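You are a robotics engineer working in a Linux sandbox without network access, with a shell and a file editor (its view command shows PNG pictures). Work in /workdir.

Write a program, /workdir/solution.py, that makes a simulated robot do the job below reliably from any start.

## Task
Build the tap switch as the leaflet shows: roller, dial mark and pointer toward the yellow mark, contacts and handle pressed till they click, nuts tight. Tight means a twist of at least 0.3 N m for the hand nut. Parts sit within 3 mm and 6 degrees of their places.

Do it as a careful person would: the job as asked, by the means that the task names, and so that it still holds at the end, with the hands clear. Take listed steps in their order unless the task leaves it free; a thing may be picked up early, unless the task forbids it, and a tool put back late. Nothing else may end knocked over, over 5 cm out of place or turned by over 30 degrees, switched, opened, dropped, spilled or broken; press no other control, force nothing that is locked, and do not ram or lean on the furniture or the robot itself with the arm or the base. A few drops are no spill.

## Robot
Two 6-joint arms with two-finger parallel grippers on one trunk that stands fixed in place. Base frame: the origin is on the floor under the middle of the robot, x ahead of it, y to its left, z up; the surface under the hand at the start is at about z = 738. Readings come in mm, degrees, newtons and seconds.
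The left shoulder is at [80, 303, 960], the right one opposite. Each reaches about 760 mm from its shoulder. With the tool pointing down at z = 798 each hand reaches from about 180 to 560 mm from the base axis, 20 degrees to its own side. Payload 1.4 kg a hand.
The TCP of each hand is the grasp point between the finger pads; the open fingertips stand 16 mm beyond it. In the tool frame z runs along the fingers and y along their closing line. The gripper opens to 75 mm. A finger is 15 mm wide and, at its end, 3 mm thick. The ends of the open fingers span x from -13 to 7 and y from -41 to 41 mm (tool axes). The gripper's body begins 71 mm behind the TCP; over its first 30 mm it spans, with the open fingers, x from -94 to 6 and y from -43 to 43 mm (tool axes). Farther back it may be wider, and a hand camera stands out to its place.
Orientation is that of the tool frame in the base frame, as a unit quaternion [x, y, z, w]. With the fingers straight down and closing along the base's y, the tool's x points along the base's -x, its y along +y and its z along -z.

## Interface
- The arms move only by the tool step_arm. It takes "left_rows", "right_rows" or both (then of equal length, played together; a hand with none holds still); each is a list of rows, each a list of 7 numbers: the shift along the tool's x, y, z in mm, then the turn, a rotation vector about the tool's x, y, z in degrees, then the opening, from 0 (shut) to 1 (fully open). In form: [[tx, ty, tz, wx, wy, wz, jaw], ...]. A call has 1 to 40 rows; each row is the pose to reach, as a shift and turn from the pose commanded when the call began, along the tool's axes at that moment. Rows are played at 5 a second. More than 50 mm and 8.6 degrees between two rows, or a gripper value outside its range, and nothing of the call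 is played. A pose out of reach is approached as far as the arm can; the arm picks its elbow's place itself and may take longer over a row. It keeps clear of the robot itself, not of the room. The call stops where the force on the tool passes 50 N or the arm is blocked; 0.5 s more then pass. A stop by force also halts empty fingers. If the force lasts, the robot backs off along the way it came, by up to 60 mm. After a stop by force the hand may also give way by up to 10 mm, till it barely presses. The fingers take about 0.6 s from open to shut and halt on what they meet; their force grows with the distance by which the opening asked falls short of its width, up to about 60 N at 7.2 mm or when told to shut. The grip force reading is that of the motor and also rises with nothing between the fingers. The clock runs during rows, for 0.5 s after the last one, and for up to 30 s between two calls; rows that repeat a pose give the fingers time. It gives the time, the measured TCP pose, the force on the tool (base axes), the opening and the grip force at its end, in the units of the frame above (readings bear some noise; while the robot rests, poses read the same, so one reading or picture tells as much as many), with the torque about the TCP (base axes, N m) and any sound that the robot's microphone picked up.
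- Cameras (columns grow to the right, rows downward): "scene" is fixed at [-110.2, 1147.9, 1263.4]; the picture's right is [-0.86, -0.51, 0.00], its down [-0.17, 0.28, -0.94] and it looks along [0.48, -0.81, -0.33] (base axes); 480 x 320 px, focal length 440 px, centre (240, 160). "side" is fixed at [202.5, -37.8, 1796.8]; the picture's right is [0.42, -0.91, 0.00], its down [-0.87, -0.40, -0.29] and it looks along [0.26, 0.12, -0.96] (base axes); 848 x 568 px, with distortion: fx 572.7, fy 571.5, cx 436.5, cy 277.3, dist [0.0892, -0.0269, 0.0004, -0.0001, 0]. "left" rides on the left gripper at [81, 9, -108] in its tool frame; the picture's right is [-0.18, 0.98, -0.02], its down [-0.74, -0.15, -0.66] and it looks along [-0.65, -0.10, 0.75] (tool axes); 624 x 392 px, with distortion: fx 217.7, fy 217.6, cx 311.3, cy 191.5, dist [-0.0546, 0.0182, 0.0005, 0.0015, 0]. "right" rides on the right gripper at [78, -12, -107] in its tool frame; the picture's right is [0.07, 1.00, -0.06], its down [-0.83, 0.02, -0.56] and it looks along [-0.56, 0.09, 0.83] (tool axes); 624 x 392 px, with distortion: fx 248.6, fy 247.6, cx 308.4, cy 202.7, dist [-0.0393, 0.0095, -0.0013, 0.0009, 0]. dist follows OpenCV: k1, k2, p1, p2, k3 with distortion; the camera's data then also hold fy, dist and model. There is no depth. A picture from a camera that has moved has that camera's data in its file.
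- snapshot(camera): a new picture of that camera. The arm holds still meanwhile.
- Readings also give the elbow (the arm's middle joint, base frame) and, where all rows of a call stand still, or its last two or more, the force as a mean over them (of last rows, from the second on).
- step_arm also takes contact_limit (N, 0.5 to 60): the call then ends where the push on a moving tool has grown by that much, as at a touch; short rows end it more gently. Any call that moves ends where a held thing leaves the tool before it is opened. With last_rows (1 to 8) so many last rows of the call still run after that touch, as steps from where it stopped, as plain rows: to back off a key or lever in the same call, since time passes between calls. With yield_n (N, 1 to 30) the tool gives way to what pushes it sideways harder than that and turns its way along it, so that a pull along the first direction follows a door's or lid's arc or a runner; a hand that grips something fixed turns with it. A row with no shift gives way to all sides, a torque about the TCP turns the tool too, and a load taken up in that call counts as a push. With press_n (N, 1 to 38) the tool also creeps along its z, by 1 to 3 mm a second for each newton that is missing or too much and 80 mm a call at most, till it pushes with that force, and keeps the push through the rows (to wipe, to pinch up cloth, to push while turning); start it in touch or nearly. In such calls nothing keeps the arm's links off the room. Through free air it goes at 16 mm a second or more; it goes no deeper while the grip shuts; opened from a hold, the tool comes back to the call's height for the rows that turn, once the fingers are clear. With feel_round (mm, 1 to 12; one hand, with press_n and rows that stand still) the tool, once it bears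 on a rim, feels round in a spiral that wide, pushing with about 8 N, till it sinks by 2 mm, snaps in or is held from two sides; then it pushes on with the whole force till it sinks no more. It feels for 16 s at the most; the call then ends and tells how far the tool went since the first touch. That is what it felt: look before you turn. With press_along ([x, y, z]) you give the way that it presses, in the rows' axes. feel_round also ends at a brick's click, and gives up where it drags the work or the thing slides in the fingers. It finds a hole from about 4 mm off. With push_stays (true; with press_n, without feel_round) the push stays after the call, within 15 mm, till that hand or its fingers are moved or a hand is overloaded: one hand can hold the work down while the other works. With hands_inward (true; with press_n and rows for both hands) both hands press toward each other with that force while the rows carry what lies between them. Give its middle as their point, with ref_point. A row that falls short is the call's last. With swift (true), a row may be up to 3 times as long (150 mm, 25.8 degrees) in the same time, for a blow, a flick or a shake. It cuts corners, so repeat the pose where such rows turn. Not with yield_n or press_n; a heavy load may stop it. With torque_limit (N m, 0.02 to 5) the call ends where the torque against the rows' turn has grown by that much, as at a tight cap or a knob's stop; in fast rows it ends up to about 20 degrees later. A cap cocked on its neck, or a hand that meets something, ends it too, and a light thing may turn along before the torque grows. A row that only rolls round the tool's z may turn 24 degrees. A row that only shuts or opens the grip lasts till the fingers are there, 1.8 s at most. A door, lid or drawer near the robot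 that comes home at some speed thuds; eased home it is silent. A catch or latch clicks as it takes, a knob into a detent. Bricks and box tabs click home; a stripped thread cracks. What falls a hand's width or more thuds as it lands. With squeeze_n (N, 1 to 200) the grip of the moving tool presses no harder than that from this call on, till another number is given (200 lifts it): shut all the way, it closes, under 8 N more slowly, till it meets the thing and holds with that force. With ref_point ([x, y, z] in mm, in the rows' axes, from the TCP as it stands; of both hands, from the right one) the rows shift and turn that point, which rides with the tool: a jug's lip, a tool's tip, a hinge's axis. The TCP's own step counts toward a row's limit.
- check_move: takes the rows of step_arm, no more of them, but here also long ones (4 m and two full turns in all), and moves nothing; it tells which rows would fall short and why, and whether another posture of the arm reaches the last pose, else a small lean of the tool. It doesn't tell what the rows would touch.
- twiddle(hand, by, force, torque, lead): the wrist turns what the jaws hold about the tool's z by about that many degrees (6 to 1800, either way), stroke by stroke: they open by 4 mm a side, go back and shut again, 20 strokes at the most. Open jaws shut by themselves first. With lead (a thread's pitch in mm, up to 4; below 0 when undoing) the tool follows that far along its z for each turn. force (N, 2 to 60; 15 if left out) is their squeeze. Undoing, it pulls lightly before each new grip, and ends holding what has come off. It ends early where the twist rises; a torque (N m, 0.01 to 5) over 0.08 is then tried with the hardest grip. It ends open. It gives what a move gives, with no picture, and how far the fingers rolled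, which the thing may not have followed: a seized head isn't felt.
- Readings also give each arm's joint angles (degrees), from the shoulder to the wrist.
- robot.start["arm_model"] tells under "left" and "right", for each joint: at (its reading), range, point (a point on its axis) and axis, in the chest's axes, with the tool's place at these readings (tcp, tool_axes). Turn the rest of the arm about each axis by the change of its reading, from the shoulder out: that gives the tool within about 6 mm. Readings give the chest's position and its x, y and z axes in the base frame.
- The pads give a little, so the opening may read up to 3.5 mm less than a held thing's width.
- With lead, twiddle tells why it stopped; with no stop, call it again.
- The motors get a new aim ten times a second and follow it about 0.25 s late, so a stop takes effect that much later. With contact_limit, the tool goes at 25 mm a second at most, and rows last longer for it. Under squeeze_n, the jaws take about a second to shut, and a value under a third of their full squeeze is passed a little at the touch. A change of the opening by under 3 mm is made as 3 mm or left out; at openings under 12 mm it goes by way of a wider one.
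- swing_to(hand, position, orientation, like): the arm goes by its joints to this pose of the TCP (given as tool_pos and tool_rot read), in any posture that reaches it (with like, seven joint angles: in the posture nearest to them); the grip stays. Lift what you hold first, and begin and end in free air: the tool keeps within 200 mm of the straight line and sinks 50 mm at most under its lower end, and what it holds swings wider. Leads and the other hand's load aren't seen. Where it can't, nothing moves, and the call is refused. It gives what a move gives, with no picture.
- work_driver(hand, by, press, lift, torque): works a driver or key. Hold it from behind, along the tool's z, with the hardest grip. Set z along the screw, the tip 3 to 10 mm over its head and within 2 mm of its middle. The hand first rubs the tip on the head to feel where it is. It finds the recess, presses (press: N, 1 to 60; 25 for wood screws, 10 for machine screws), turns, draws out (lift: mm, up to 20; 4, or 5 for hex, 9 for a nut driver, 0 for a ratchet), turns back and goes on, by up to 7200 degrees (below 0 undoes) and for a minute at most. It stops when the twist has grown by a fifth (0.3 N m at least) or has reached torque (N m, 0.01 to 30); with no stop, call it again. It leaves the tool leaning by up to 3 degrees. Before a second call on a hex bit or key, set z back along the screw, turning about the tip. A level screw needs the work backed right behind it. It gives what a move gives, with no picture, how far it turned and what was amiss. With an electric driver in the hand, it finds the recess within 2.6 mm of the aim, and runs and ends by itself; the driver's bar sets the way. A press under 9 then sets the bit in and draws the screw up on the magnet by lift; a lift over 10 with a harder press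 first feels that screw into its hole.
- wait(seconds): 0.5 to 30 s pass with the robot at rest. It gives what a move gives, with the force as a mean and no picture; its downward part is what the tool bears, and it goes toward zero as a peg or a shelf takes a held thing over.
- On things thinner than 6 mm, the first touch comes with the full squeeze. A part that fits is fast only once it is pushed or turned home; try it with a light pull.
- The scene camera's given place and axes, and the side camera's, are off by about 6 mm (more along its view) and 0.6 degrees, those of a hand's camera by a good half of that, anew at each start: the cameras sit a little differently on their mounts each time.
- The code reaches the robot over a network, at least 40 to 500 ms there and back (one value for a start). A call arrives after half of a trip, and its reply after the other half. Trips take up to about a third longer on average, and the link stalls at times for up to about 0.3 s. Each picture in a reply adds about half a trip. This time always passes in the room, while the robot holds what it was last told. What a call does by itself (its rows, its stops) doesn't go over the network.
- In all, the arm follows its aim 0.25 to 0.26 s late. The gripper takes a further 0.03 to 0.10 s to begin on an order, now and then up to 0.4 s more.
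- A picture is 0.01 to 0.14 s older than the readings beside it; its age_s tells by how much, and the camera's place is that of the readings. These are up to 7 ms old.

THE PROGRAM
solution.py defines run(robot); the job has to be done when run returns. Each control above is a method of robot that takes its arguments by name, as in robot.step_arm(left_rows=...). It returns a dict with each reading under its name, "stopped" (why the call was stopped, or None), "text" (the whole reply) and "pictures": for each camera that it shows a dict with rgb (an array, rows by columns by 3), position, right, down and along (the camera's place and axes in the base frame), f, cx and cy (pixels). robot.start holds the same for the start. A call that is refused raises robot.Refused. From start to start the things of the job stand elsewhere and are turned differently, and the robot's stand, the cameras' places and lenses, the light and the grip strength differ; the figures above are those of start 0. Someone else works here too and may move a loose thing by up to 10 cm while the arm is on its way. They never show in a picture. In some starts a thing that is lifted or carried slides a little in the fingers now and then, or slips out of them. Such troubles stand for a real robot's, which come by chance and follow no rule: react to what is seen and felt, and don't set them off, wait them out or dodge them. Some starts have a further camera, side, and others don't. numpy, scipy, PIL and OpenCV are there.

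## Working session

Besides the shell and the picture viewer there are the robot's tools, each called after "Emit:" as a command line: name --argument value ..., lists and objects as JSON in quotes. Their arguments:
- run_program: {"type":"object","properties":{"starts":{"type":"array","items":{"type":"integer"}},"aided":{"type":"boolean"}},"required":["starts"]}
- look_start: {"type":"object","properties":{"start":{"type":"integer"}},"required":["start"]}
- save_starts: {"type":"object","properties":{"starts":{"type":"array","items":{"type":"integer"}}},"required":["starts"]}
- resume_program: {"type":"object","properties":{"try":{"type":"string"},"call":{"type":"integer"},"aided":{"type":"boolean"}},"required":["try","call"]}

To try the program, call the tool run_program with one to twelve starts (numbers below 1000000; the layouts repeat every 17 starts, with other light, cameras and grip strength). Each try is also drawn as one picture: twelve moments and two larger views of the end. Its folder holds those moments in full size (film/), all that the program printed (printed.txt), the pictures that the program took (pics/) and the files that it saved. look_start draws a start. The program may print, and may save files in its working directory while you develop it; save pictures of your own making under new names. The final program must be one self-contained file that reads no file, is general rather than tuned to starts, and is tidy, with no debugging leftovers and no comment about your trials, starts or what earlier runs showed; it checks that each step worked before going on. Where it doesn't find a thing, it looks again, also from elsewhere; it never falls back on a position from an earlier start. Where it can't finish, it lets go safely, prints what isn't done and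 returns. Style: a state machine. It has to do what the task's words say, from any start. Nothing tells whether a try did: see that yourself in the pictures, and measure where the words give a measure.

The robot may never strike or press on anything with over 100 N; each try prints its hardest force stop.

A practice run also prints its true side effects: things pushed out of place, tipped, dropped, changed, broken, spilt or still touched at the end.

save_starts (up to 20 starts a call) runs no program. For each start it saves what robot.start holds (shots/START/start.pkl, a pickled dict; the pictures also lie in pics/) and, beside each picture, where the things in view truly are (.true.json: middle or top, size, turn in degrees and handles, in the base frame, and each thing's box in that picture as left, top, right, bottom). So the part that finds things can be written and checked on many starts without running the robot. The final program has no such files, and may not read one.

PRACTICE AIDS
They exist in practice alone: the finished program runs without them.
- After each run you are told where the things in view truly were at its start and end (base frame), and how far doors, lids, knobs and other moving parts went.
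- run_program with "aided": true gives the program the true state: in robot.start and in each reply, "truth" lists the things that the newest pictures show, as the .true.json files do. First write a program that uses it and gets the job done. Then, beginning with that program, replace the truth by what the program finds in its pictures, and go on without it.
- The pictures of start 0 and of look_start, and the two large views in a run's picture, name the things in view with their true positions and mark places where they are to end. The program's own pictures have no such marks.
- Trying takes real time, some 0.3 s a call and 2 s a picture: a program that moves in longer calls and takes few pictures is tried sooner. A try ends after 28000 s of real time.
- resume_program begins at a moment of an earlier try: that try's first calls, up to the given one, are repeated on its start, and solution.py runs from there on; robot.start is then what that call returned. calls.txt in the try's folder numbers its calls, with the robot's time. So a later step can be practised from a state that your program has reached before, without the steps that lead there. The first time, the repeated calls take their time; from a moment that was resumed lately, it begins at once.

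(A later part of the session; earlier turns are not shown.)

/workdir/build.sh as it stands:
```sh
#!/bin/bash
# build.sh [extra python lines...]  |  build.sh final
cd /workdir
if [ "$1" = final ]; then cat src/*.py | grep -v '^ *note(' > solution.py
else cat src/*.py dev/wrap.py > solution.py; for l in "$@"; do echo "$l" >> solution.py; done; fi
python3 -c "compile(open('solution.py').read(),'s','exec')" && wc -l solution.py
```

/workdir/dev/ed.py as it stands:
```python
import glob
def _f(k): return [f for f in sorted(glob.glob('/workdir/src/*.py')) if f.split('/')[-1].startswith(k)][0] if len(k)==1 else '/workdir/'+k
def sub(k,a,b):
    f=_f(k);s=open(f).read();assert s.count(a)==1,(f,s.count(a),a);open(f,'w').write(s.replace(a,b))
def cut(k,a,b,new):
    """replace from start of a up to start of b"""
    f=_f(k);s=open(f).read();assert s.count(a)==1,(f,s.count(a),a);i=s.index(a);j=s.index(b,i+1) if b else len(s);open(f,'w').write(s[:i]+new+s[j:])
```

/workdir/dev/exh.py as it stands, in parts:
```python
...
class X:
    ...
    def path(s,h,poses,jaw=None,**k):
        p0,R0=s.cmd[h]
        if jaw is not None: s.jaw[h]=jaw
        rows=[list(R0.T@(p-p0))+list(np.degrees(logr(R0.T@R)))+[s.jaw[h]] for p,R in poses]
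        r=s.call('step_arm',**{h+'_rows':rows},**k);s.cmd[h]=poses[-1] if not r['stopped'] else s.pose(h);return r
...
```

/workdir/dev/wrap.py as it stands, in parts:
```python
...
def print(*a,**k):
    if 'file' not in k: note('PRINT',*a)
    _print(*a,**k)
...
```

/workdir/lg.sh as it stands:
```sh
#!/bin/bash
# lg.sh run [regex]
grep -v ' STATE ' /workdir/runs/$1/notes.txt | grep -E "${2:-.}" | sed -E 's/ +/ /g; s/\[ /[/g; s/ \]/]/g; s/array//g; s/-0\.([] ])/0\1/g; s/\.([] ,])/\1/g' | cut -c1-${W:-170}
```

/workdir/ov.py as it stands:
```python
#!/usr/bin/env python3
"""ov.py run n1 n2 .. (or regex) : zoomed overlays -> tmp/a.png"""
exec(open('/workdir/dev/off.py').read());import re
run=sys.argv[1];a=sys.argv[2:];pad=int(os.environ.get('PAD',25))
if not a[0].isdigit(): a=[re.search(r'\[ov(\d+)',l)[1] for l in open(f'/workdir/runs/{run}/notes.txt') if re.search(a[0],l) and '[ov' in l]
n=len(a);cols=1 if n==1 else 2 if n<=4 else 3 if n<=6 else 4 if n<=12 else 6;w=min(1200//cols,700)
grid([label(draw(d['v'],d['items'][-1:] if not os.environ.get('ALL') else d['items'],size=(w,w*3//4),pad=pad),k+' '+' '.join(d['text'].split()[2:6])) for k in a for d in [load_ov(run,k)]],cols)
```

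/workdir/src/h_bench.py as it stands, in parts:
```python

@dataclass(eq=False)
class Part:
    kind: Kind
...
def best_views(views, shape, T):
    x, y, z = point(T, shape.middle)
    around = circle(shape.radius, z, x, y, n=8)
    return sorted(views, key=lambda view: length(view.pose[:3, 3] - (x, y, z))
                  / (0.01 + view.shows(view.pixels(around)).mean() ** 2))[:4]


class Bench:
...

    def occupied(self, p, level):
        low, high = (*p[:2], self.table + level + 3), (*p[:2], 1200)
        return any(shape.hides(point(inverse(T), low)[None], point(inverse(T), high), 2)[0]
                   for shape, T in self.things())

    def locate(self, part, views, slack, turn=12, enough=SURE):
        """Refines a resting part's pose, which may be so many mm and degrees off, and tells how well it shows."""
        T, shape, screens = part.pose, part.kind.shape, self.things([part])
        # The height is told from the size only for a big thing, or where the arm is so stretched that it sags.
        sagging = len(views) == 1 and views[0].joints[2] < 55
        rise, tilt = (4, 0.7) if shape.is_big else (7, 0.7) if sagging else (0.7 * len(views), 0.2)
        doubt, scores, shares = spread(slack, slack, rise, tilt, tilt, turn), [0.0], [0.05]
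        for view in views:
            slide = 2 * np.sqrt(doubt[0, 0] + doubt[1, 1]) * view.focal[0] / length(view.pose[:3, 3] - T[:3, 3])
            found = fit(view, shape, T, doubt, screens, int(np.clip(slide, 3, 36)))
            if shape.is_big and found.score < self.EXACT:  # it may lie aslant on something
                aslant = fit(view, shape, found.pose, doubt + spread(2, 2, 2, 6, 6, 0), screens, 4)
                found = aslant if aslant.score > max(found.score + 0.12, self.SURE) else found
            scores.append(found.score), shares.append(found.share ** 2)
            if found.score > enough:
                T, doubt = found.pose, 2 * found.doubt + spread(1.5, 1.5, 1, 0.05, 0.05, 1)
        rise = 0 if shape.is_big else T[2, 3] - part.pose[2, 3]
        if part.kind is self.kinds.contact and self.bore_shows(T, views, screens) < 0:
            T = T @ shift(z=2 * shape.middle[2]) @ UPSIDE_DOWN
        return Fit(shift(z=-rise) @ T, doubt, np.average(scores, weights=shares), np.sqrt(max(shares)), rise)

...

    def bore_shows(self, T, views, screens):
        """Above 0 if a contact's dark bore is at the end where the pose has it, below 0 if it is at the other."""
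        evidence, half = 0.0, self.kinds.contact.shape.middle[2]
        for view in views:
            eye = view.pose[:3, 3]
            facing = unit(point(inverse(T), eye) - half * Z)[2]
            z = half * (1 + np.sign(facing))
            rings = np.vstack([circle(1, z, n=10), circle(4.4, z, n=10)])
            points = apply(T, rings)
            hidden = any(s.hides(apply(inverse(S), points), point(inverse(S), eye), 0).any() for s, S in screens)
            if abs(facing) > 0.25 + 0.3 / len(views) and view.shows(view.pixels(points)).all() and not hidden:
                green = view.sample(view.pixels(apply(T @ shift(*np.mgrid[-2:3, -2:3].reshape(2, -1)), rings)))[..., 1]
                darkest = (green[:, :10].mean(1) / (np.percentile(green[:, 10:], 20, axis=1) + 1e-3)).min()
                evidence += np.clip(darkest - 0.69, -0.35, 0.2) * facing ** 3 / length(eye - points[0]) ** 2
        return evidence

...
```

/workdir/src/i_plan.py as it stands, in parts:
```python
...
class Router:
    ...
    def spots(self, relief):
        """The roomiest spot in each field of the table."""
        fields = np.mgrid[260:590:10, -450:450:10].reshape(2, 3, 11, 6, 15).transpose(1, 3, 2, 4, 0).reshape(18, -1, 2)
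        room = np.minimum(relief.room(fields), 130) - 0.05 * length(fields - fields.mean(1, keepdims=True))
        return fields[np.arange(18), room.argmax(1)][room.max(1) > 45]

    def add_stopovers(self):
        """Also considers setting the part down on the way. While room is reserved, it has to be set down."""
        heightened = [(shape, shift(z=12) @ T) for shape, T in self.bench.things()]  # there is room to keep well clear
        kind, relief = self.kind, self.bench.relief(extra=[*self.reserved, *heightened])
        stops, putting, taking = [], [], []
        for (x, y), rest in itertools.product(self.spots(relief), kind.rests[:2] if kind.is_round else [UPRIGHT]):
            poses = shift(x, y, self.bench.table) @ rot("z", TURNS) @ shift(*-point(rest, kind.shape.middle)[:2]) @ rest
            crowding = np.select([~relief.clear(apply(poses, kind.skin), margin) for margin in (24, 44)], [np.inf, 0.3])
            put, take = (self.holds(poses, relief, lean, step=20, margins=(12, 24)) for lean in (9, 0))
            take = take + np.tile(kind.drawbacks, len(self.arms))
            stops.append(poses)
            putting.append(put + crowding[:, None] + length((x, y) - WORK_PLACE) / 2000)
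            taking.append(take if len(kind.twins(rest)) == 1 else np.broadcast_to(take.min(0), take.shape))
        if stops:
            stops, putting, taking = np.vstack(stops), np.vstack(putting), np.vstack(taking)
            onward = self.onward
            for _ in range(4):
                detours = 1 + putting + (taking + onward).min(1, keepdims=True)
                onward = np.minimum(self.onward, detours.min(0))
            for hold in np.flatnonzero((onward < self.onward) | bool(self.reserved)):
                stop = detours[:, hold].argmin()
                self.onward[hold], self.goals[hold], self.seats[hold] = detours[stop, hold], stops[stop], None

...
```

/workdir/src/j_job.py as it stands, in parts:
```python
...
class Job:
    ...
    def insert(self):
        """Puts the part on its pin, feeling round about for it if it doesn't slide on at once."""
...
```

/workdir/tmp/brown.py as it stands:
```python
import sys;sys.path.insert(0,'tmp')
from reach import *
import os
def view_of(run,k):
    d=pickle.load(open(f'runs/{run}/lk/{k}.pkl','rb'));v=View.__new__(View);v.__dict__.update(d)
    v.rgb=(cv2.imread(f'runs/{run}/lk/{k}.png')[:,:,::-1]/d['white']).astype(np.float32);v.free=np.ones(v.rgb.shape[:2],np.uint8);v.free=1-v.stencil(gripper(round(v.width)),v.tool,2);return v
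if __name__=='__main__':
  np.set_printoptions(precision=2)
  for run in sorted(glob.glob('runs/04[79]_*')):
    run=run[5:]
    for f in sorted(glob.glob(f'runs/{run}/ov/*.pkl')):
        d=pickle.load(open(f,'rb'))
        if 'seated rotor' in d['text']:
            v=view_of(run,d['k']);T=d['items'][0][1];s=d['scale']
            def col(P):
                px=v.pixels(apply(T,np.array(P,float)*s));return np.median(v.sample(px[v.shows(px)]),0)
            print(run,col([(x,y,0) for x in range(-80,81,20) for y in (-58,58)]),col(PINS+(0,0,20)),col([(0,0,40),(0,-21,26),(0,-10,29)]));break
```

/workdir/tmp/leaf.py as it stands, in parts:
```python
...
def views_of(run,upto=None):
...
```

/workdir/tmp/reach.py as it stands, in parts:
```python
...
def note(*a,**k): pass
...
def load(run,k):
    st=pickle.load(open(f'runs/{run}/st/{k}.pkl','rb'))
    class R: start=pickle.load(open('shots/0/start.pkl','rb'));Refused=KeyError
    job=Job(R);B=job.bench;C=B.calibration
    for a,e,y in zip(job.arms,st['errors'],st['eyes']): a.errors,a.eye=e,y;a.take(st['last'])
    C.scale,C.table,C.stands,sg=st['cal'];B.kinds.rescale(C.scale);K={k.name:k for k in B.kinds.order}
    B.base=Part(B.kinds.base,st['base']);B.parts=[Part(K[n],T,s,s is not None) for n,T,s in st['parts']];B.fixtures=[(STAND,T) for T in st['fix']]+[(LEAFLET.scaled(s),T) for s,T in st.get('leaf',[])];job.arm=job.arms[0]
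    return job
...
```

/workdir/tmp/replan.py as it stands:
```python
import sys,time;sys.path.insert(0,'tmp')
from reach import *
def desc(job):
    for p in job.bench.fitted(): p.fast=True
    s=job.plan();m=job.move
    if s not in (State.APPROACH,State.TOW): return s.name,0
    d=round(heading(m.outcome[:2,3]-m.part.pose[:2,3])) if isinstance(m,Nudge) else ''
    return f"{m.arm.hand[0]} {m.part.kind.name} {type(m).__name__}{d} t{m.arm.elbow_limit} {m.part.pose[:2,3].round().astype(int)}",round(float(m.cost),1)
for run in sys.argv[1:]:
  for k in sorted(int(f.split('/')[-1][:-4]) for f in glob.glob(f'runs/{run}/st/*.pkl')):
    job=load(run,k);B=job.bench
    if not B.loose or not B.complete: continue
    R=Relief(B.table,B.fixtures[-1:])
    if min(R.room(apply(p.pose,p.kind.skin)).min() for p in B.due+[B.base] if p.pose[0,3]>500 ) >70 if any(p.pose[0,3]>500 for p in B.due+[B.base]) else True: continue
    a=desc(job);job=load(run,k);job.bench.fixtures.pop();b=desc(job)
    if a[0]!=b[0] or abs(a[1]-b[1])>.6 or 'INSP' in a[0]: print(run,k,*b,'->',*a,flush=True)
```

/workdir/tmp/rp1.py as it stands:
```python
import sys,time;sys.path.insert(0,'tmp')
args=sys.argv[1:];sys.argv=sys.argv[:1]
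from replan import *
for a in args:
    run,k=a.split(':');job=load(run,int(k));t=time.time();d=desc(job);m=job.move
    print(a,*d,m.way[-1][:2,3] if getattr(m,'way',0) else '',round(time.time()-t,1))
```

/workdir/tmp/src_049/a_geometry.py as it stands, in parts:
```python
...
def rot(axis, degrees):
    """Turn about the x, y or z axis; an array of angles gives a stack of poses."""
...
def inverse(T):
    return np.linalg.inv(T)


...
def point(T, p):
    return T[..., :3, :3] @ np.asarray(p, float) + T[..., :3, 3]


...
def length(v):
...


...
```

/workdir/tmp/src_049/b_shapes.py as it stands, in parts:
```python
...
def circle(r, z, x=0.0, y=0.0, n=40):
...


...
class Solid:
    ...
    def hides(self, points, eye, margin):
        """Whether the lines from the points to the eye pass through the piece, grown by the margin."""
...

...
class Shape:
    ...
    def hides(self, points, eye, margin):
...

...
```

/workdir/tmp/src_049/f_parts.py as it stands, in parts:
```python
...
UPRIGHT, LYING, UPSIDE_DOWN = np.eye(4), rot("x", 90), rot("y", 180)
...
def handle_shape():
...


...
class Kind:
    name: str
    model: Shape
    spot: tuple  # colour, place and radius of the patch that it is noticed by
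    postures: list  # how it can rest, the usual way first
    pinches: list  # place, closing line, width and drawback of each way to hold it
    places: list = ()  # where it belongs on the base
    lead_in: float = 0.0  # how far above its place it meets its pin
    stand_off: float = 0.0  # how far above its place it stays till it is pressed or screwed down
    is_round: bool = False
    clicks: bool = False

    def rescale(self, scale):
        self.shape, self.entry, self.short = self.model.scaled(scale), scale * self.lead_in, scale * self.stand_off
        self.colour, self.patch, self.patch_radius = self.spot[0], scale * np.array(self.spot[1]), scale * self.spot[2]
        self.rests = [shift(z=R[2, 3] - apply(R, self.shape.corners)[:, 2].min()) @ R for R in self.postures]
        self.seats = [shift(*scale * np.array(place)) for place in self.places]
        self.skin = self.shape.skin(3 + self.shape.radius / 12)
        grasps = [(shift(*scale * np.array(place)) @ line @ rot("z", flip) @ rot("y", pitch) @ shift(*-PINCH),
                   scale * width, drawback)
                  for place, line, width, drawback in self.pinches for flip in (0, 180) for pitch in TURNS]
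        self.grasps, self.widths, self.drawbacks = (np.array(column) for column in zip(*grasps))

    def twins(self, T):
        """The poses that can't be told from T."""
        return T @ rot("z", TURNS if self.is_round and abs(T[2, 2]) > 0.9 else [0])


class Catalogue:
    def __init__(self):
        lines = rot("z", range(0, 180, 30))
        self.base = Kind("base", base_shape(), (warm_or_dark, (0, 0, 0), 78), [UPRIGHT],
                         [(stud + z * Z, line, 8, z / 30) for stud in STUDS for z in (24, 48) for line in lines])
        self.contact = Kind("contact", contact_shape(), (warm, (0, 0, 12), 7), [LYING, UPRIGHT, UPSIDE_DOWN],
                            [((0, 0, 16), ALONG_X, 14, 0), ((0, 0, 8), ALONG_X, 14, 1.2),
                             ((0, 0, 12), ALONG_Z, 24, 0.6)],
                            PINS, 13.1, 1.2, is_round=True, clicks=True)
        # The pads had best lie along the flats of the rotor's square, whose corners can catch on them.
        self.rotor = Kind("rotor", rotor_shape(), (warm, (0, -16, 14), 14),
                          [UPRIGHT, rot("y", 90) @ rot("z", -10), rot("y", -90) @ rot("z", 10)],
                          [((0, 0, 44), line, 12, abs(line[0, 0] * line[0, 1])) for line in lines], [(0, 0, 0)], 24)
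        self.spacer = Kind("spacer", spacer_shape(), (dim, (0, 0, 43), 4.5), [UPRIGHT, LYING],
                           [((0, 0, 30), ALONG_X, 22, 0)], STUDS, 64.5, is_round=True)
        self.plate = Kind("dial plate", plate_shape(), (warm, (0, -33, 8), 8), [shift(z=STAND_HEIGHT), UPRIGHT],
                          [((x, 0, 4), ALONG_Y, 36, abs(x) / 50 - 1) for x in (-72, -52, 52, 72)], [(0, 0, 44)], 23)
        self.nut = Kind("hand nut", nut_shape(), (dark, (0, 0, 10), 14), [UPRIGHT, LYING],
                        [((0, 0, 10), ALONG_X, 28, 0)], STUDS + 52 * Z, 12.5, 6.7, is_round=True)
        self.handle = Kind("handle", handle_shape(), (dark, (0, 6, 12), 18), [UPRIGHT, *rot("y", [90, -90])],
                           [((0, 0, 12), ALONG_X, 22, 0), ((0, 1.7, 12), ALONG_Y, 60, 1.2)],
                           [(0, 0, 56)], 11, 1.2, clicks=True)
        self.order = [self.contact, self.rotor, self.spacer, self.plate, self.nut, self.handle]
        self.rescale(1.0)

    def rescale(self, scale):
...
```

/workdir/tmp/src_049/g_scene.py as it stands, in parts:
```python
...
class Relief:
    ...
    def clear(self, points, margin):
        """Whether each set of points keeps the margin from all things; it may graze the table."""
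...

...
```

```bash
cd /workdir && cat > tmp/e.py <<'E'
import sys;sys.path.insert(0,'dev')
from ed import *
sub('h','''        if part.kind is self.kinds.contact and self.bore_shows(T, views, screens) < 0:
''','''        if part.kind.telltale and self.ends_agree(part.kind, T, views, screens) < 0:
''')
sub('h','''    def bore_shows(self, T, views, screens):
        """Above 0 if a contact's dark bore is at the end where the pose has it, below 0 if it is at the other."""
        evidence, half = 0.0, self.kinds.contact.shape.middle[2]
''','''    def ends_agree(self, kind, T, views, screens):
        """Above 0 if a part's top is at the end where the pose has it, below 0 if it is at the other."""
        evidence, half, (y, radius, brightness) = 0.0, kind.shape.middle[2], kind.telltale
''')
sub('h','np.vstack([circle(1, z, n=10), circle(4.4, z, n=10)])','np.vstack([circle(1, z, 0, y, 10), circle(radius, z, 0, y, 10)])')
sub('h','''                evidence += np.clip(darkest - 0.69, -0.35, 0.2)''','''                note("ends", round(darkest, 2), facing * 100) if kind.name == "handle" else 0
                evidence += np.clip(darkest - brightness, -0.35, 0.2)''')
sub('f','''    clicks: bool = False

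''','''    clicks: bool = False
    telltale: tuple = ()  # y and radius of a ring whose middle is over so many times as bright on the top face alone

''')
sub('f','PINS, 13.1, 1.2, is_round=True, clicks=True)','PINS, 13.1, 1.2, is_round=True, clicks=True, telltale=(0, 4.4, 0.69))')
sub('f','''        self.handle = Kind("handle", handle_shape(), (dark, (0, 6, 12), 18), [UPRIGHT, *rot("y", [90, -90])],''','''        self.handle = Kind("handle", handle_shape(), (dark, (0, 6, 12), 18), list(rot("y", [0, 90, -90, 180])),''')
sub('f','[(0, 0, 56)], 11, 1.2, clicks=True)','[(0, 0, 56)], 11, 1.2, clicks=True, telltale=(-9, 8, 1.5))')
sub('i','''        for (x, y), rest in itertools.product(self.spots(relief), kind.rests[:2] if kind.is_round else [UPRIGHT]):
''','''        rests = [UPRIGHT] if kind.shape.is_big else [rest for rest in kind.rests if rest[2, 2] > -0.5]
        for (x, y), rest in itertools.product(self.spots(relief), rests):
''')
E
python3 tmp/e.py; cat > tmp/hend.py <<'E'
import sys;sys.path.insert(0,'tmp')
from brown import *
import reach
out=[];reach.note=lambda *a,**k: out.append((a[1],round(a[2]))) if a[0]=='ends' else 0
for run in sorted(glob.glob('runs/047_*')+glob.glob('runs/049_*')+glob.glob('runs/052_*')):
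    run=run[5:];k0=min(int(f.split('/')[-1][:-4]) for f in glob.glob(f'runs/{run}/st/*.pkl'));job=load(run,k0);B=job.bench;res=[]
    for f in sorted(glob.glob(f'runs/{run}/ov/*.pkl'),key=lambda f:int(f.split('/')[-1][:-4])):
        d=pickle.load(open(f,'rb'))
        if ' handle Move' in d['text'] or ' handle Nudge' in d['text']:
            v=view_of(run,d['k']);B.kinds.rescale(d['scale']);T=d['items'][0][1];out.clear()
            B.ends_agree(B.kinds.handle,T,[v],[])
            tr=[t.get('tilt') for t in v.truth if 'handle' in t['name']]
            res.append(f"{out[0][0]:.1f}/{out[0][1]}{tr}" if out else f"-{tr}")
    print(run,*res)
E
python3 tmp/hend.py;python3 - <<'E'
import glob,pickle
fs=sorted(glob.glob('/workdir/runs/052_start244/lk/*.pkl'),key=lambda f:int(f.split('/')[-1][:-4]))
print([f.split('/')[-1] for f in fs if any('contact' in t['name'] and abs(t['centre'][0]-297)<4 and abs(t['centre'][1]-14)<4 and t['centre'][2]<784 for t in pickle.load(open(f,'rb'))['truth'])][-3:],fs[-1])
E
```

```text
047_start214 4.0/81[] 3.8/91[]
047_start215 3.2/91[]
047_start216 4.8/82[] 4.9/91[]
047_start217 3.3/70[] 3.7/91[]
047_start218 3.8/90[]
047_start219
047_start220 3.5/90[]
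047_start223 3.8/91[]
047_start224 3.2/82[] 3.9/92[]
047_start226 3.8/92[] 3.3/92[]
049_start238
049_start239 2.3/97[0]
049_start240
049_start241 3.5/92[0] 3.5/92[0] 4.1/69[0] 3.7/90[0]
049_start242 0.9/67[0] 2.8/90[0]
049_start243 3.8/91[0] 3.6/90[0] 3.9/91[0] 3.6/92[0] 3.8/75[0] 3.6/90[0] 3.9/90[0] 3.4/79[0] 3.5/91[0] 5.2/80[0] 4.0/68[0] 3.5/90[0] 4.0/90[0]
052_start244 2.7/92[0]
052_start245 3.5/90[0] -[90] 3.9/87[90] 4.5/89[0] 1.2/66[180] 1.2/90[180] 1.3/90[180] 1.4/90[180] -[90] -[90] -[90] -[90] -[90] -[90] -[90] -[90] -[90] -[90] -[90] -[90] -[90] -[90] -[90] 1.3/87[90] 1.2/89[180] 3.6/89[0]
052_start246 4.2/81[0] 3.8/87[0] -[0] 3.3/91[0] -[90] 1.1/86[90] 1.2/90[180] 1.0/100[180] 1.1/100[180] 1.2/91[180] 1.3/91[180] 1.3/90[180] -[180] 1.1/91[180] 1.0/91[180] 1.0/91[180] 1.2/91[180] 1.0/90[180] 1.3/68[180] 1.3/90[180]
052_start247 2.2/67[0] 3.4/91[0]
052_start248 4.4/82[0] 4.6/91[0] 3.4/92[0]
052_start249 3.1/92[0]
[] /workdir/runs/052_start244/lk/806.pkl
```

```bash
cd /workdir && W=170 ./lg.sh 052_start244 'contact|DROP|PRINT|pressed|tried' | grep -v cling | cut -c1-150 | head -70; W=170 ./lg.sh 049_start242 'handle (Move|Nudge)'
```

```text
51 121s contact [(1.2, ([517, 109, 747]), -0.0), (1.2, ([517, 109, 747]), -0.0), (1.19, ([389, -165, 747]), -0.0), (1.19, ([501, 204, 747]), 0.0), (1.
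51 121s contact [(1.11, ([347, -491, 747]), 0.0)]
258 500s refresh contact 46.1 100.0 [-0.8 -2.9 0 0 0 0.9]
260 510s left contact Move 1.5 90.8 100.0 [528.6 271.8 750.5] [2.3 4.2 0 0 0 5.2] [ov12]
270 533s left contact Move 0.1 89.3 100.0 [381.6 278.2 743.5] [1.6 -1.1 0 0 0 -8] [ov15]
277 554s tried 0 [-0.2 -0.5 13.4 0.1 0 0.1]
282 570s pressed 16 [321.3 37.7 798.9] 
283 574s pressed 28 [321.2 37 798.1] snap
288 591s right contact Move 1.6 89.5 100.0 [386.9 -164.1 750.5] [-1.8 0.2 0 0 0 -0.1] [ov18]
298 614s right contact Move 0.1 86.3 100.0 [269.7 -248.6 743.5] [0.9 -0.7 0 0 0 0.2] [ov21]
306 631s tried 0 [-0.2 0.1 0.9 0 0.1 0]
308 636s pressed 16 [294.7 -21.1 798.9] 
309 640s pressed 28 [295.3 -21.5 797.7] snap
314 653s left contact Move 1.5 88.7 100.0 [500.2 203 750.5] [-0.3 0.3 0 0 0 1.1] [ov24]
324 675s left contact Move 0.1 89.0 100.0 [379.1 278.6 743.5] [-0.3 -0.4 0 0 0 -5.2] [ov27]
331 694s tried 0 [-0.2 0 1.7 0 -0.2 0]
333 699s pressed 16 [290.6 16.3 798.9] 
334 702s pressed 28 [291.3 16.8 798.8] 
335 706s pressed 38 [291.2 17 797.6] snap
340 721s right contact Move 2.7 88.5 100.0 [346.1 -490.7 750.5] [-1.1 -4.3 0 0 0 1.5] [ov30]
350 743s right contact Move 1.5 89.2 100.0 [376 -159.3 750.4] [0.3 0.1 0 0 0 0.1] [ov33]
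360 766s right contact Move 0.1 86.3 100.0 [269.2 -248.1 743.5] [0.8 -0.7 0 0 0 1.7] [ov36]
369 784s tried 0 [-0.7 0.1 1.1 -0.2 0 0.1]
371 789s pressed 16 [327.8 -34.8 798.1] 
372 792s pressed 28 [327 -34.6 796.5] snap
377 806s left contact Move 2.8 76.8 100.0 [435.5 88.4 750.5] [0 1 0 0 0 -0.2] [ov39]
387 833s left contact Move 1.6 89.3 100.0 [319.9 291.1 750.4] [-2.8 -0.4 0 0 0 0.2] [ov42]
397 854s left contact Move 0.1 89.4 100.0 [440.6 109.9 743.5] [0.1 0.7 0 0 0 8.1] [ov45]
404 872s tried 0 [0.4 0.9 1.6 0.1 -0.3 -0.1]
406 876s pressed 16 [355 22 799.8] 
407 880s pressed 28 [355.4 22.3 798.6] snap
411 890s left contact Move 2.8 76.2 100.0 [515.2 109.9 750.5] [1.2 1.4 0 0 0 0.1] [ov48]
421 915s left contact Move 1.6 90.5 100.0 [434.4 99.3 750.4] [-1.8 1.3 0 0 0 -0.4] [ov51]
432 942s left contact Move 0.2 89.1 100.0 [320.2 278.6 743.5] [0.7 0.6 0 0 0 5.2] [ov54]
440 967s tried 0 [0.2 -0.2 1.6 0.1 0 0.1]
442 972s pressed 16 [359.6 -14.5 799.1] 
443 975s pressed 28 [359.8 -14.3 798.1] snap
462 1024s DROP rotor 5
464 1027s PRINT INSERT: the right hand lost its hold
494 1093s tried 0 [-0.2 -0.6 0.1 -0.1 -0.1 -0.1]
515 1138s tried 0 [-0.4 0 -1.2 0.4 0.1 0.1]
533 1179s tried 0 [0.2 -0.9 1.3 -0.1 -0.1 0.1]
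560 1247s DROP dial plate 11
562 1250s PRINT INSERT: the left hand lost its hold
574 1279s DROP dial plate 6
576 1282s PRINT INSERT: the left hand lost its hold
588 1309s DROP dial plate 6
590 1312s PRINT INSERT: the left hand lost its hold
602 1339s DROP dial plate 6
604 1342s PRINT INSERT: the left hand lost its hold
638 1422s tried 0 [-0.1 -0.2 0.9 0.1 0.3 -0.1]
654 1457s tried 0 [-0.2 0.1 6.9 0.2 -0.1 -0.2]
739 1729s tried 0 [-0.5 -0.3 7.4 -0.2 0.1 0.1]
809 1960s tried 0 [-0.5 0.6 0.2 0.1 -0.2 0.2]
811 1965s pressed 16 [326.6 -2 850.9] snap
1046 1928s left handle Move 1.6 89.4 100.0 [557.5 -12.1 743.4] [-1.3 -4.4 0 0.2 -0.2 -0.2] [ov131]
1056 1948s left handle Move 0.3 82.4 100.0 [419.7 217.3 743.4] [-0.5 -0.8 0 0 -0.1 -0.4] [ov134]
```

```bash
cd /workdir && python3 - <<'E'
import glob,pickle
fs=sorted(glob.glob('/workdir/runs/052_start244/lk/*.pkl'),key=lambda f:int(f.split('/')[-1][:-4]))
for f in fs:
    k=int(f.split('/')[-1][:-4])
    c=[t['centre'] for t in pickle.load(open(f,'rb'))['truth'] if 'contact' in t['name'] and abs(t['centre'][0]-297)<15 and abs(t['centre'][1]-14)<15]
    if c: print(k,c,end='; ')
E
W=170 ./lg.sh 052_start244 'seated (rotor|spacer)'; ./ov.py 049_start242 131; cp tmp/a.png tmp/b.png; n=$(grep 'seated rotor' runs/052_start244/notes.txt | grep -o 'ov[0-9]*' | cut -c3-); ./ov.py 052_start244 $n
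```

```text
328 [[292.0, 10.0, 809.0]]; 340 [[292.0, 12.0, 783.0]]; 344 [[292.0, 12.0, 783.0]]; 348 [[292.0, 12.0, 783.0]]; 350 [[292.0, 12.0, 783.0]]; 354 [[292.0, 12.0, 783.0]]; 358 [[292.0, 12.0, 783.0]]; 360 [[292.0, 12.0, 783.0]]; 364 [[292.0, 12.0, 783.0]]; 377 [[292.0, 12.0, 783.0]]; 381 [[292.0, 12.0, 783.0]]; 385 [[292.0, 12.0, 783.0]]; 387 [[292.0, 12.0, 783.0]]; 391 [[292.0, 12.0, 783.0]]; 395 [[292.0, 12.0, 783.0]]; 397 [[292.0, 12.0, 783.0]]; 401 [[292.0, 12.0, 783.0]]; 411 [[292.0, 12.0, 783.0]]; 415 [[292.0, 12.0, 783.0]]; 419 [[292.0, 12.0, 783.0]]; 421 [[292.0, 12.0, 783.0]]; 426 [[292.0, 12.0, 783.0]]; 430 [[292.0, 12.0, 783.0]]; 432 [[292.0, 12.0, 783.0]]; 437 [[292.0, 12.0, 783.0]]; 448 [[292.0, 12.0, 783.0]]; 450 [[292.0, 12.0, 783.0]]; 454 [[292.0, 12.0, 783.0]]; 458 [[292.0, 12.0, 783.0]]; 460 [[292.0, 12.0, 783.0]]; 470 [[292.0, 12.0, 783.0]]; 472 [[292.0, 12.0, 783.0]]; 474 [[292.0, 12.0, 783.0]]; 478 [[292.0, 12.0, 783.0]]; 482 [[292.0, 12.0, 783.0]]; 484 [[292.0, 12.0, 783.0]]; 488 [[292.0, 12.0, 783.0]]; 497 [[292.0, 12.0, 783.0]]; 501 [[292.0, 12.0, 783.0]]; 505 [[292.0, 12.0, 783.0]]; 518 [[292.0, 12.0, 783.0]]; 521 [[292.0, 12.0, 783.0]]; 525 [[292.0, 12.0, 783.0]]; 536 [[292.0, 12.0, 783.0]]; 538 [[292.0, 12.0, 783.0]]; 542 [[292.0, 12.0, 783.0]]; 544 [[292.0, 12.0, 783.0]]; 546 [[292.0, 12.0, 783.0]]; 550 [[292.0, 12.0, 783.0]]; 555 [[292.0, 12.0, 783.0]]; 568 [[292.0, 12.0, 783.0]]; 570 [[292.0, 12.0, 783.0]]; 582 [[292.0, 12.0, 783.0]]; 584 [[292.0, 12.0, 783.0]]; 586 [[292.0, 12.0, 783.0]]; 596 [[292.0, 12.0, 783.0]]; 598 [[292.0, 12.0, 783.0]]; 600 [[292.0, 12.0, 783.0]]; 610 [[292.0, 12.0, 783.0]]; 612 [[292.0, 12.0, 783.0]]; 614 [[292.0, 12.0, 783.0]]; 497 1097s seated rotor 76.0 68.1 [-0.1 0 -0.7 0.1 -0.1 0.2] [ov69]
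518 1141s seated spacer 96.8 65.0 [-0.3 0.2 -1 0.1 -0.5 -0.4] [ov74]
536 1182s seated spacer 98.8 68.7 [-0.1 -0.3 -0.8 0.4 0.1 0.2] [ov79]
```

View /workdir/tmp/a.png

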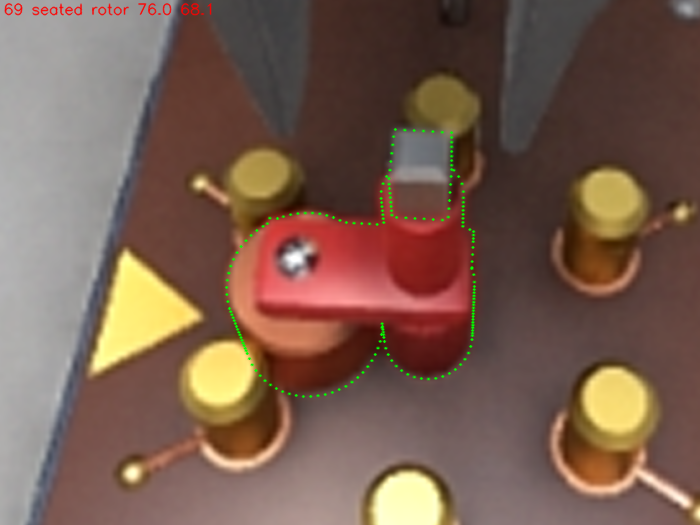

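View /workdir/tmp/b.png

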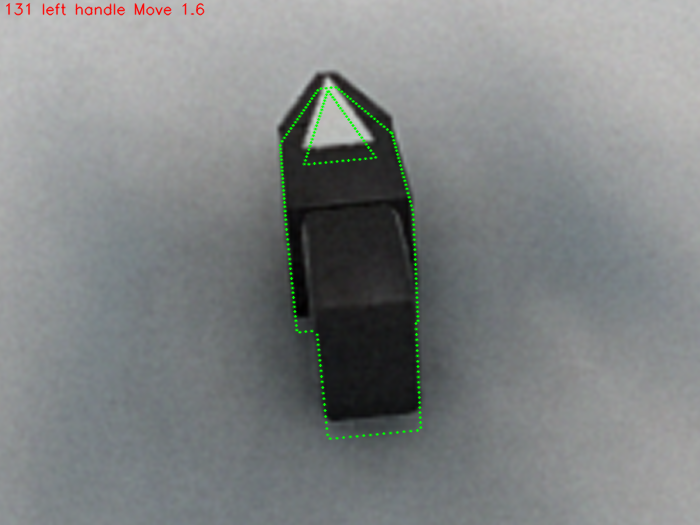

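```bash
cd /workdir && cat > tmp/e.py <<'E'
import sys;sys.path.insert(0,'dev')
from ed import *
cut('h','                darkest = (green','        return evidence','''                ratios = green[:, :10].mean(1) / (np.percentile(green[:, 10:], 20, axis=1) + 1e-3)
                note("ends", ratios.min(), ratios.max(), facing * 100) if kind.name == "handle" else 0
                starkest = ratios.max() if brightness > 1 else ratios.min()
                evidence += np.clip(starkest - brightness, -0.35, 0.2) * facing ** 3 / length(eye - points[0]) ** 2
''')
sub('f','telltale=(-9, 8, 1.5)','telltale=(-12, 8, 2.3)')
E
python3 tmp/e.py; cat > tmp/hend.py <<'E'
import sys;sys.path.insert(0,'tmp')
from brown import *
from leaf import views_of
import reach
out=[];reach.note=lambda *a,**k: out.append(round(float(a[2]),1)) if a[0]=='ends' else 0
for run in sorted(glob.glob('runs/039_*')+glob.glob('runs/047_*')+glob.glob('runs/049_*')+glob.glob('runs/052_*')):
    run=run[5:];job,vs=views_of(run);B=job.bench;res=[]
    for p in B.parts:
        if p.kind.name=='handle': out.clear();B.locate(p,best_views(vs,p.kind.shape,p.pose),7);res.append(str(out))
    for f in sorted(glob.glob(f'runs/{run}/ov/*.pkl'),key=lambda f:int(f.split('/')[-1][:-4])):
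        d=pickle.load(open(f,'rb'))
        if ' handle Move' in d['text'] or ' handle Nudge' in d['text']:
            v=view_of(run,d['k']);B.kinds.rescale(d['scale']);T=d['items'][0][1];out.clear();B.parts=[];B.base=None
            B.locate(Part(B.kinds.handle,T),[v],8)
            tr=[t.get('tilt') for t in v.truth if 'handle' in t['name']]
            if out: res.append(f"{out[0]:.1f}"+('' if tr in([],[0]) else str(tr)))
    print(run,*res)
E
python3 tmp/hend.py
```

```text
039_start109 [3.1, 3.0, 2.0, 3.1] 4.1
039_start111 [3.5, 2.6, 2.4, 3.2] 6.5
039_start112 [3.0, 3.6, 3.9, 3.0] 5.5 4.5
039_start113 [4.2, 3.5, 4.0, 2.3] 4.4
039_start114 [4.1, 4.2, 5.0, 5.0] 6.3 6.8
039_start115 [3.3, 3.0, 3.3, 2.8] 1.0 4.3 5.2 3.8 4.4
039_start117 [4.5, 5.3, 4.2, 4.5] 5.2
039_start121 [2.8, 3.1, 3.7, 2.7] 5.3
039_start127 [4.0, 4.8, 3.1, 4.4] 6.4 5.5 4.1
039_start153 [2.2, 2.8, 3.3, 3.4] 4.8
047_start214 [3.6, 4.4, 2.7, 3.8] 4.9 4.9
047_start215 [2.5, 2.9, 3.1, 2.8] 4.0
047_start216 [2.9, 3.4, 3.3, 3.0] 5.9 6.9
047_start217 [3.4, 2.8, 3.1, 3.4] 4.3 5.3
047_start218 [2.4, 2.8, 2.2, 2.4] 4.7
047_start219 [3.3, 3.4, 4.0]
047_start220 [4.2, 3.5, 3.2, 3.0] 5.2
047_start223 [2.5, 2.6, 2.4, 2.5] 4.9
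047_start224 [4.2, 2.7, 4.2, 3.1] 4.2 5.2
047_start226 [4.8, 3.3, 2.7, 4.4] 4.5 4.5
049_start238 [2.8, 3.0, 3.1, 2.5]
049_start239 [3.8, 5.0, 5.2, 3.8] 2.9
049_start240 [4.2, 3.3, 3.1, 4.1]
049_start241 [2.1, 4.7, 3.8, 2.5] 4.7 3.8 4.9 5.5
049_start242 [3.9, 2.9, 2.7, 3.0] 5.4 3.1
049_start243 [4.4, 2.4, 3.1, 3.4] 4.4 4.7 4.5 4.7 5.5 5.0 4.5 4.8 4.2 5.3 5.1 5.4 5.3
052_start244 [2.9, 2.7, 4.1, 4.1] 3.5
052_start245 [3.1, 3.4, 3.1, 3.7] 4.2 5.7[90] 5.6 1.6[180] 1.4[180] 1.5[180] 1.6[180] 2.0[90] 1.5[180] 5.2
052_start246 [2.6, 3.3, 4.0, 2.9] 5.5 4.8 4.0 2.4[90] 1.3[180] 1.1[180] 1.1[180] 1.6[180] 1.7[180] 1.2[180] 1.2[180] 1.3[180] 1.4[180] 1.4[180] 1.4[180] 1.9[180] 1.6[180]
052_start247 [3.7, 3.3, 3.5, 3.8] 5.3 4.1
052_start248 [2.9, 3.8, 4.6, 2.4] 5.1 5.5 4.8
052_start249 [4.2, 4.4, 3.2, 3.9] 4.6
```

```bash
cd /workdir && sed -i 's/note("ends", ratios.min(), ratios.max(), facing \* 100)/note("ends", ratios.min(), green[:, :10].mean(1).max(), facing * 100)/' src/h_bench.py && sed -i 's/round(float(a\[2\]),1)/round(float(a[2]),2)/; s/{out\[0\]:.1f}/{out[0]:.2f}/' tmp/hend.py && python3 tmp/hend.py | cut -c10-
```

```text
109 [1.01, 1.05, 1.0, 1.0] 1.03
111 [1.31, 1.23, 1.18, 1.16] 1.14
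112 [1.19, 1.21, 1.23, 1.21] 0.89 0.91
113 [1.76, 1.72, 1.69, 1.46] 1.58
114 [1.55, 1.5, 1.53, 1.55] 1.05 1.08
115 [1.04, 1.12, 1.1, 1.08] 0.76 0.83 0.73 0.92 0.97
117 [1.45, 1.45, 1.44, 1.41] 1.27
121 [1.33, 1.18, 1.22, 1.33] 0.90
127 [1.32, 1.21, 1.16, 1.34] 1.15 1.02 1.02
153 [0.99, 0.98, 0.99, 1.01] 1.00
214 [1.16, 1.23, 1.08, 1.19] 0.77 0.86
215 [1.0, 1.05, 1.02, 1.01] 1.03
216 [1.26, 1.26, 1.26, 1.39] 1.15 0.98
217 [1.43, 1.4, 1.4, 1.39] 1.10 1.04
218 [1.26, 1.41, 1.26, 1.42] 1.14
219 [1.49, 1.42, 1.44]
220 [1.64, 1.59, 1.52, 1.56] 1.43
223 [1.06, 1.0, 1.13, 1.1] 0.88
224 [1.49, 1.5, 1.49, 1.49] 1.10 0.98
226 [1.62, 1.65, 1.38, 1.56] 1.07 0.93
238 [1.13, 1.09, 1.08, 1.17]
239 [1.29, 1.36, 1.37, 1.35] 1.33
240 [1.47, 1.51, 1.38, 1.45]
241 [1.18, 1.33, 1.33, 1.13] 0.83 1.11 0.90 1.10
242 [1.42, 1.16, 1.17, 1.18] 1.01 1.10
243 [1.2, 1.16, 1.42, 1.39] 1.03 0.84 1.19 0.97 0.92 0.97 1.21 1.08 0.86 1.01 1.01 0.92 1.03
244 [1.39, 1.45, 1.49, 1.51] 1.38
245 [1.11, 1.12, 1.1, 1.25] 1.06 0.44[90] 0.83 0.22[180] 0.15[180] 0.16[180] 0.35[180] 0.14[90] 0.26[180] 1.10
246 [1.34, 1.27, 1.42, 1.31] 1.42 1.34 1.33 0.15[90] 0.32[180] 0.54[180] 0.53[180] 0.23[180] 0.23[180] 0.31[180] 0.37[180] 0.29[180] 0.23[180] 0.35[180] 0.28[180] 0.26[180] 0.24[180]
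247 [1.53, 1.45, 1.41, 1.63] 1.02 1.26
248 [1.53, 1.62, 1.49, 1.42] 1.02 1.08 1.08
249 [1.47, 1.4, 1.43, 1.44] 1.35
```

```bash
cd /workdir && cat > tmp/e.py <<'E'
import sys;sys.path.insert(0,'dev')
from ed import *
cut('h','                ratios = green','        return evidence','''                verdict = is_top(green[:, :10].mean(1), np.percentile(green[:, 10:], 20, axis=1))
                note("ends", 0, verdict * 100, facing * 100) if kind.name == "handle" and len(views) == 1 else 0
                evidence += np.clip(verdict, -0.35, 0.2) * facing ** 3 / length(eye - points[0]) ** 2
''')
sub('h','(y, radius, brightness) = 0.0','(y, radius, is_top) = 0.0')
sub('f','telltale=(-12, 8, 2.3)','telltale=(-12, 8, shows_pointer)')
sub('f','telltale=(0, 4.4, 0.69)','telltale=(0, 4.4, shows_no_bore)')
sub('f','''  # y and radius of a ring whose middle is over so many times as bright on the top face alone''','''  # y and radius of a ring on its end faces, and the test that tells the top by it''')
sub('f','''@dataclass(eq=False)
class Kind:''','''# Tests on how bright a ring and its middle are, at several offsets. Above 0 means yes.

def shows_no_bore(middle, ring):
    return (middle / (ring + 1e-3)).min() - 0.69


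def shows_pointer(middle, ring):
    return (middle / (ring + 0.15)).max() - 1.2


@dataclass(eq=False)
class Kind:''')
E
python3 tmp/e.py; ls runs/052_start245/st | sort -n | tr '\n' ' ' | cut -c300-700; python3 tmp/rp1.py 052_start245:1122 052_start245:894;  python3 tmp/cov.py near 64
```

```text
kl 687.pkl 713.pkl 724.pkl 728.pkl 752.pkl 803.pkl 826.pkl 878.pkl 890.pkl 894.pkl 902.pkl 912.pkl 922.pkl 926.pkl 928.pkl 934.pkl 960.pkl 971.pkl 1043.pkl 1106.pkl 1118.pkl 1122.pkl 1130.pkl 1138.pkl 1146.pkl 1157.pkl 1165.pkl 1173.pkl 1181.pkl 1189.pkl 1198.pkl 1206.pkl 1215.pkl 1223.pkl 1231.pkl 1239.pkl 1247.pkl 1258.pkl 1268.pkl 1272.pkl 1289.pkl 
052_start245:1122 l handle Move t42 [344 134] 5.7 [321.4 302. ] 0.7
052_start245:894 r handle Move t42 [ 427 -106] 5.1 [ 342.5 -140.5] 0.7
7 handle [215. -16.] -1 | 38 hand nut [221.  -5.] 1 | 
 near bad 2 of 64 nudges 6 time 52 max 4.3
```

```bash
cd /workdir && ./build.sh "RESUME=('052_start245',960)"
```

```text
2087 solution.py
```

Emit:
resume_program --try "052_start245" --call 960

```text
start 245: the program ran to its end; ended at 1992 s after 47 calls; force stops 0; side effects: none; picture: runs/053_start245/film.png
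truly, at the start (base frame, mm): tap switch base middle [523.0, 70.0, 780.0], turned -93.0 degrees; rotor middle [297.0, -148.0, 768.0], turned 171.0 degrees; spacer middle [674.0, 47.0, 757.0], turned -128.0 degrees; spacer middle [628.0, 160.0, 757.0], turned 116.0 degrees; dial plate middle [591.0, -239.0, 753.0], turned -100.0 degrees; fixed contact middle [514.0, -131.0, 742.0], turned -102.0 degrees; fixed contact middle [493.0, 247.0, 742.0], turned -164.0 degrees; fixed contact middle [358.0, -319.0, 742.0], turned 76.0 degrees; fixed contact middle [611.0, -46.0, 742.0], turned 174.0 degrees; fixed contact middle [642.0, 379.0, 742.0], turned -122.0 degrees; fixed contact middle [412.0, -114.0, 742.0], turned 161.0 degrees; hand nut middle [538.0, 381.0, 744.0], turned -1.0 degrees; hand nut middle [332.0, -19.0, 744.0], turned 118.0 degrees; pointer handle middle [485.0, -297.0, 747.0], turned -9.0 degrees
truly, at the end (base frame, mm): tap switch base middle [321.0, 0.0, 780.0], turned 27.0 degrees; rotor middle [327.0, -11.0, 795.0], turned 27.0 degrees; spacer middle [387.0, 33.0, 783.0], turned 125.0 degrees; spacer middle [256.0, -32.0, 783.0], turned 85.0 degrees; dial plate middle [322.0, 0.0, 809.0], turned 27.0 degrees; fixed contact middle [291.0, 20.0, 773.0], turned 18.0 degrees; fixed contact middle [323.0, 36.0, 773.0], turned -97.0 degrees; fixed contact middle [319.0, -35.0, 773.0], turned -12.0 degrees; fixed contact middle [289.0, -16.0, 773.0], turned 27.0 degrees; fixed contact middle [351.0, -19.0, 773.0], turned -67.0 degrees; fixed contact middle [353.0, 16.0, 773.0], turned 91.0 degrees; hand nut middle [386.0, 33.0, 822.0], turned 15.0 degrees; hand nut middle [256.0, -33.0, 822.0], turned -148.0 degrees; pointer handle middle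 [321.0, 2.0, 828.0], turned 26.0 degrees
```

```bash
cd /workdir && W=200 ./lg.sh 053_start245 | grep -v lower | cut -c1-150 | head -50
```

```text
968 1909s ends 0 -41.1 89.8
968 1909s right handle Move 0.1 69.1 100.0 [393.5 -140 757.9] [-1.4 -0.8 24 167.3 -66.4 0] [ov1]
970 1914s right handle Move 5.4 84.2 100.0 [394.5 -139.4 757.9] [1 0.6 0 0 0 0.8] [ov2]
971 1917s down [0.3 0.6 0.5 -0.2 0.1 -0.1]
972 1919s gripped 58.9 59.4 [-0.5 0.6 -0.7 0.1 0.2 0]
974 1926s in hand 92.3 94.3 70.2 [-0.4 0.4 -0.4 0 0.2 -0.5] 58.9 [ov3]
975 1928s set [-0.6 -0.1 1.9 0.2 0 0.1] [327.5 -279.5 744.8] [-0.7 0.1 3.9 -7.4 -4.3 0.1]
978 1931s cling handle 43.3 85.6 81.1 [ov4]
980 1937s ends 0 91.8 87.0
980 1937s right handle Move 2.8 82.0 100.0 [327.8 -278.6 744.8] [0.9 1 0 -0.1 0 1.3] [ov5]
981 1940s down [0.5 0.7 -0.9 0.1 -0.1 0.2]
982 1942s gripped 58.5 59.4 [-1.6 -0.4 -1.7 -0.2 0.2 0.1]
984 1947s in hand 88.1 88.7 86.7 [-0.9 0.5 -0.3 0.3 -0.2 -0.2] 58.5 [ov6]
985 1949s set [-0.2 0.9 1.4 0.2 0.2 0] [361.2 -148.8 733.9] [1.1 -0.4 2 -6.4 -6.3 0]
988 1952s ends 0 80.5 99.5
988 1952s cling handle 37.4 96.9 80.1 [ov7]
990 1957s ends 0 146.0 89.2
990 1957s right handle Move 0.2 89.1 100.0 [363.1 -147.5 733.9] [2.1 0.4 0 0 0 0] [ov8]
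991 1960s down [0.1 0.1 0.5 0.1 0 0.1]
992 1961s gripped 21.4 21.8 [-0.3 -0.2 0.2 0 0.1 0.1]
994 1967s in hand 87.6 88.2 72.0 [0.5 0.2 1.3 0.3 0.8 0] 21.4 [ov9]
994 1967s base 86.8 35.8 [-0.9 0.8 -0.9 -0.1 0 0] [ov10]
1000 1975s tried 0 [-0.1 -0.3 -0.8 0 0 0]
1002 1979s pressed 16 [326.4 -2.2 839.8] 
1003 1982s pressed 28 [326.4 -2.3 838.7] snap
1007 1992s cpu 3.1 MB 125
```

```bash
cd /workdir && cat > tmp/e.py <<'E'
import sys;sys.path.insert(0,'dev')
from ed import *
cut('h','    def occupied(self, p, level):','    def locate(self','''    def occupied(self, p, level):
        """Whether a place on a level is taken by a known thing or lies well within a fixture."""
        low, high = (*p[:2], self.table + level + 3), (*p[:2], 1200)
        return any(shape.hides(point(inverse(T), low)[None], point(inverse(T), high), margin)[0]
                   for things, margin in ((self.things(), 2), (self.fixtures, -12)) for shape, T in things)

''')
sub('h','''                note("ends", 0, verdict * 100, facing * 100) if kind.name == "handle" and len(views) == 1 else 0
''','''                note("ends", 0, verdict * 100, facing * 100) if kind.name == "handle" and len(views) == 1 and verdict < 0.3 else 0
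''')
E
python3 tmp/e.py; cat > tmp/occ.py <<'E'
import sys;sys.path.insert(0,'tmp')
from reach import *
for run,k,ps in ('052_start245',926,[(732,-111),(751,-5),(740,-102),(735,-152)]),('049_start239',1051,[(737,220),(727,71),(758,105),(737,264)]),('052_start246',719,[(702,120),(693,79),(795,87)]):
    B=load(run,k).bench;B.parts=[];print(B.fixtures[-1][1][:2,3],[B.occupied(p,0) for p in ps])
n=0;m=0
for d in sorted(glob.glob('runs/0[345]*')):
    for f in glob.glob(d+'/st/*.pkl')[::4]:
        st=pickle.load(open(f,'rb'))
        for s,T in st.get('leaf',[]):
            for nm,P,seat in st['parts']:
                q=point(inverse(T),P[:3,3]);m+=1
                if q[0]>-15 and abs(q[1])<210*s+15: print(f,nm,q.round())
print(m)
E
python3 tmp/occ.py | head -30; ./build.sh
```

```text
[714.  15.] [True, True, True, True]
[735.5  68. ] [False, False, True, False]
[667.  214.5] [True, False, True]
7639
2087 solution.py
```

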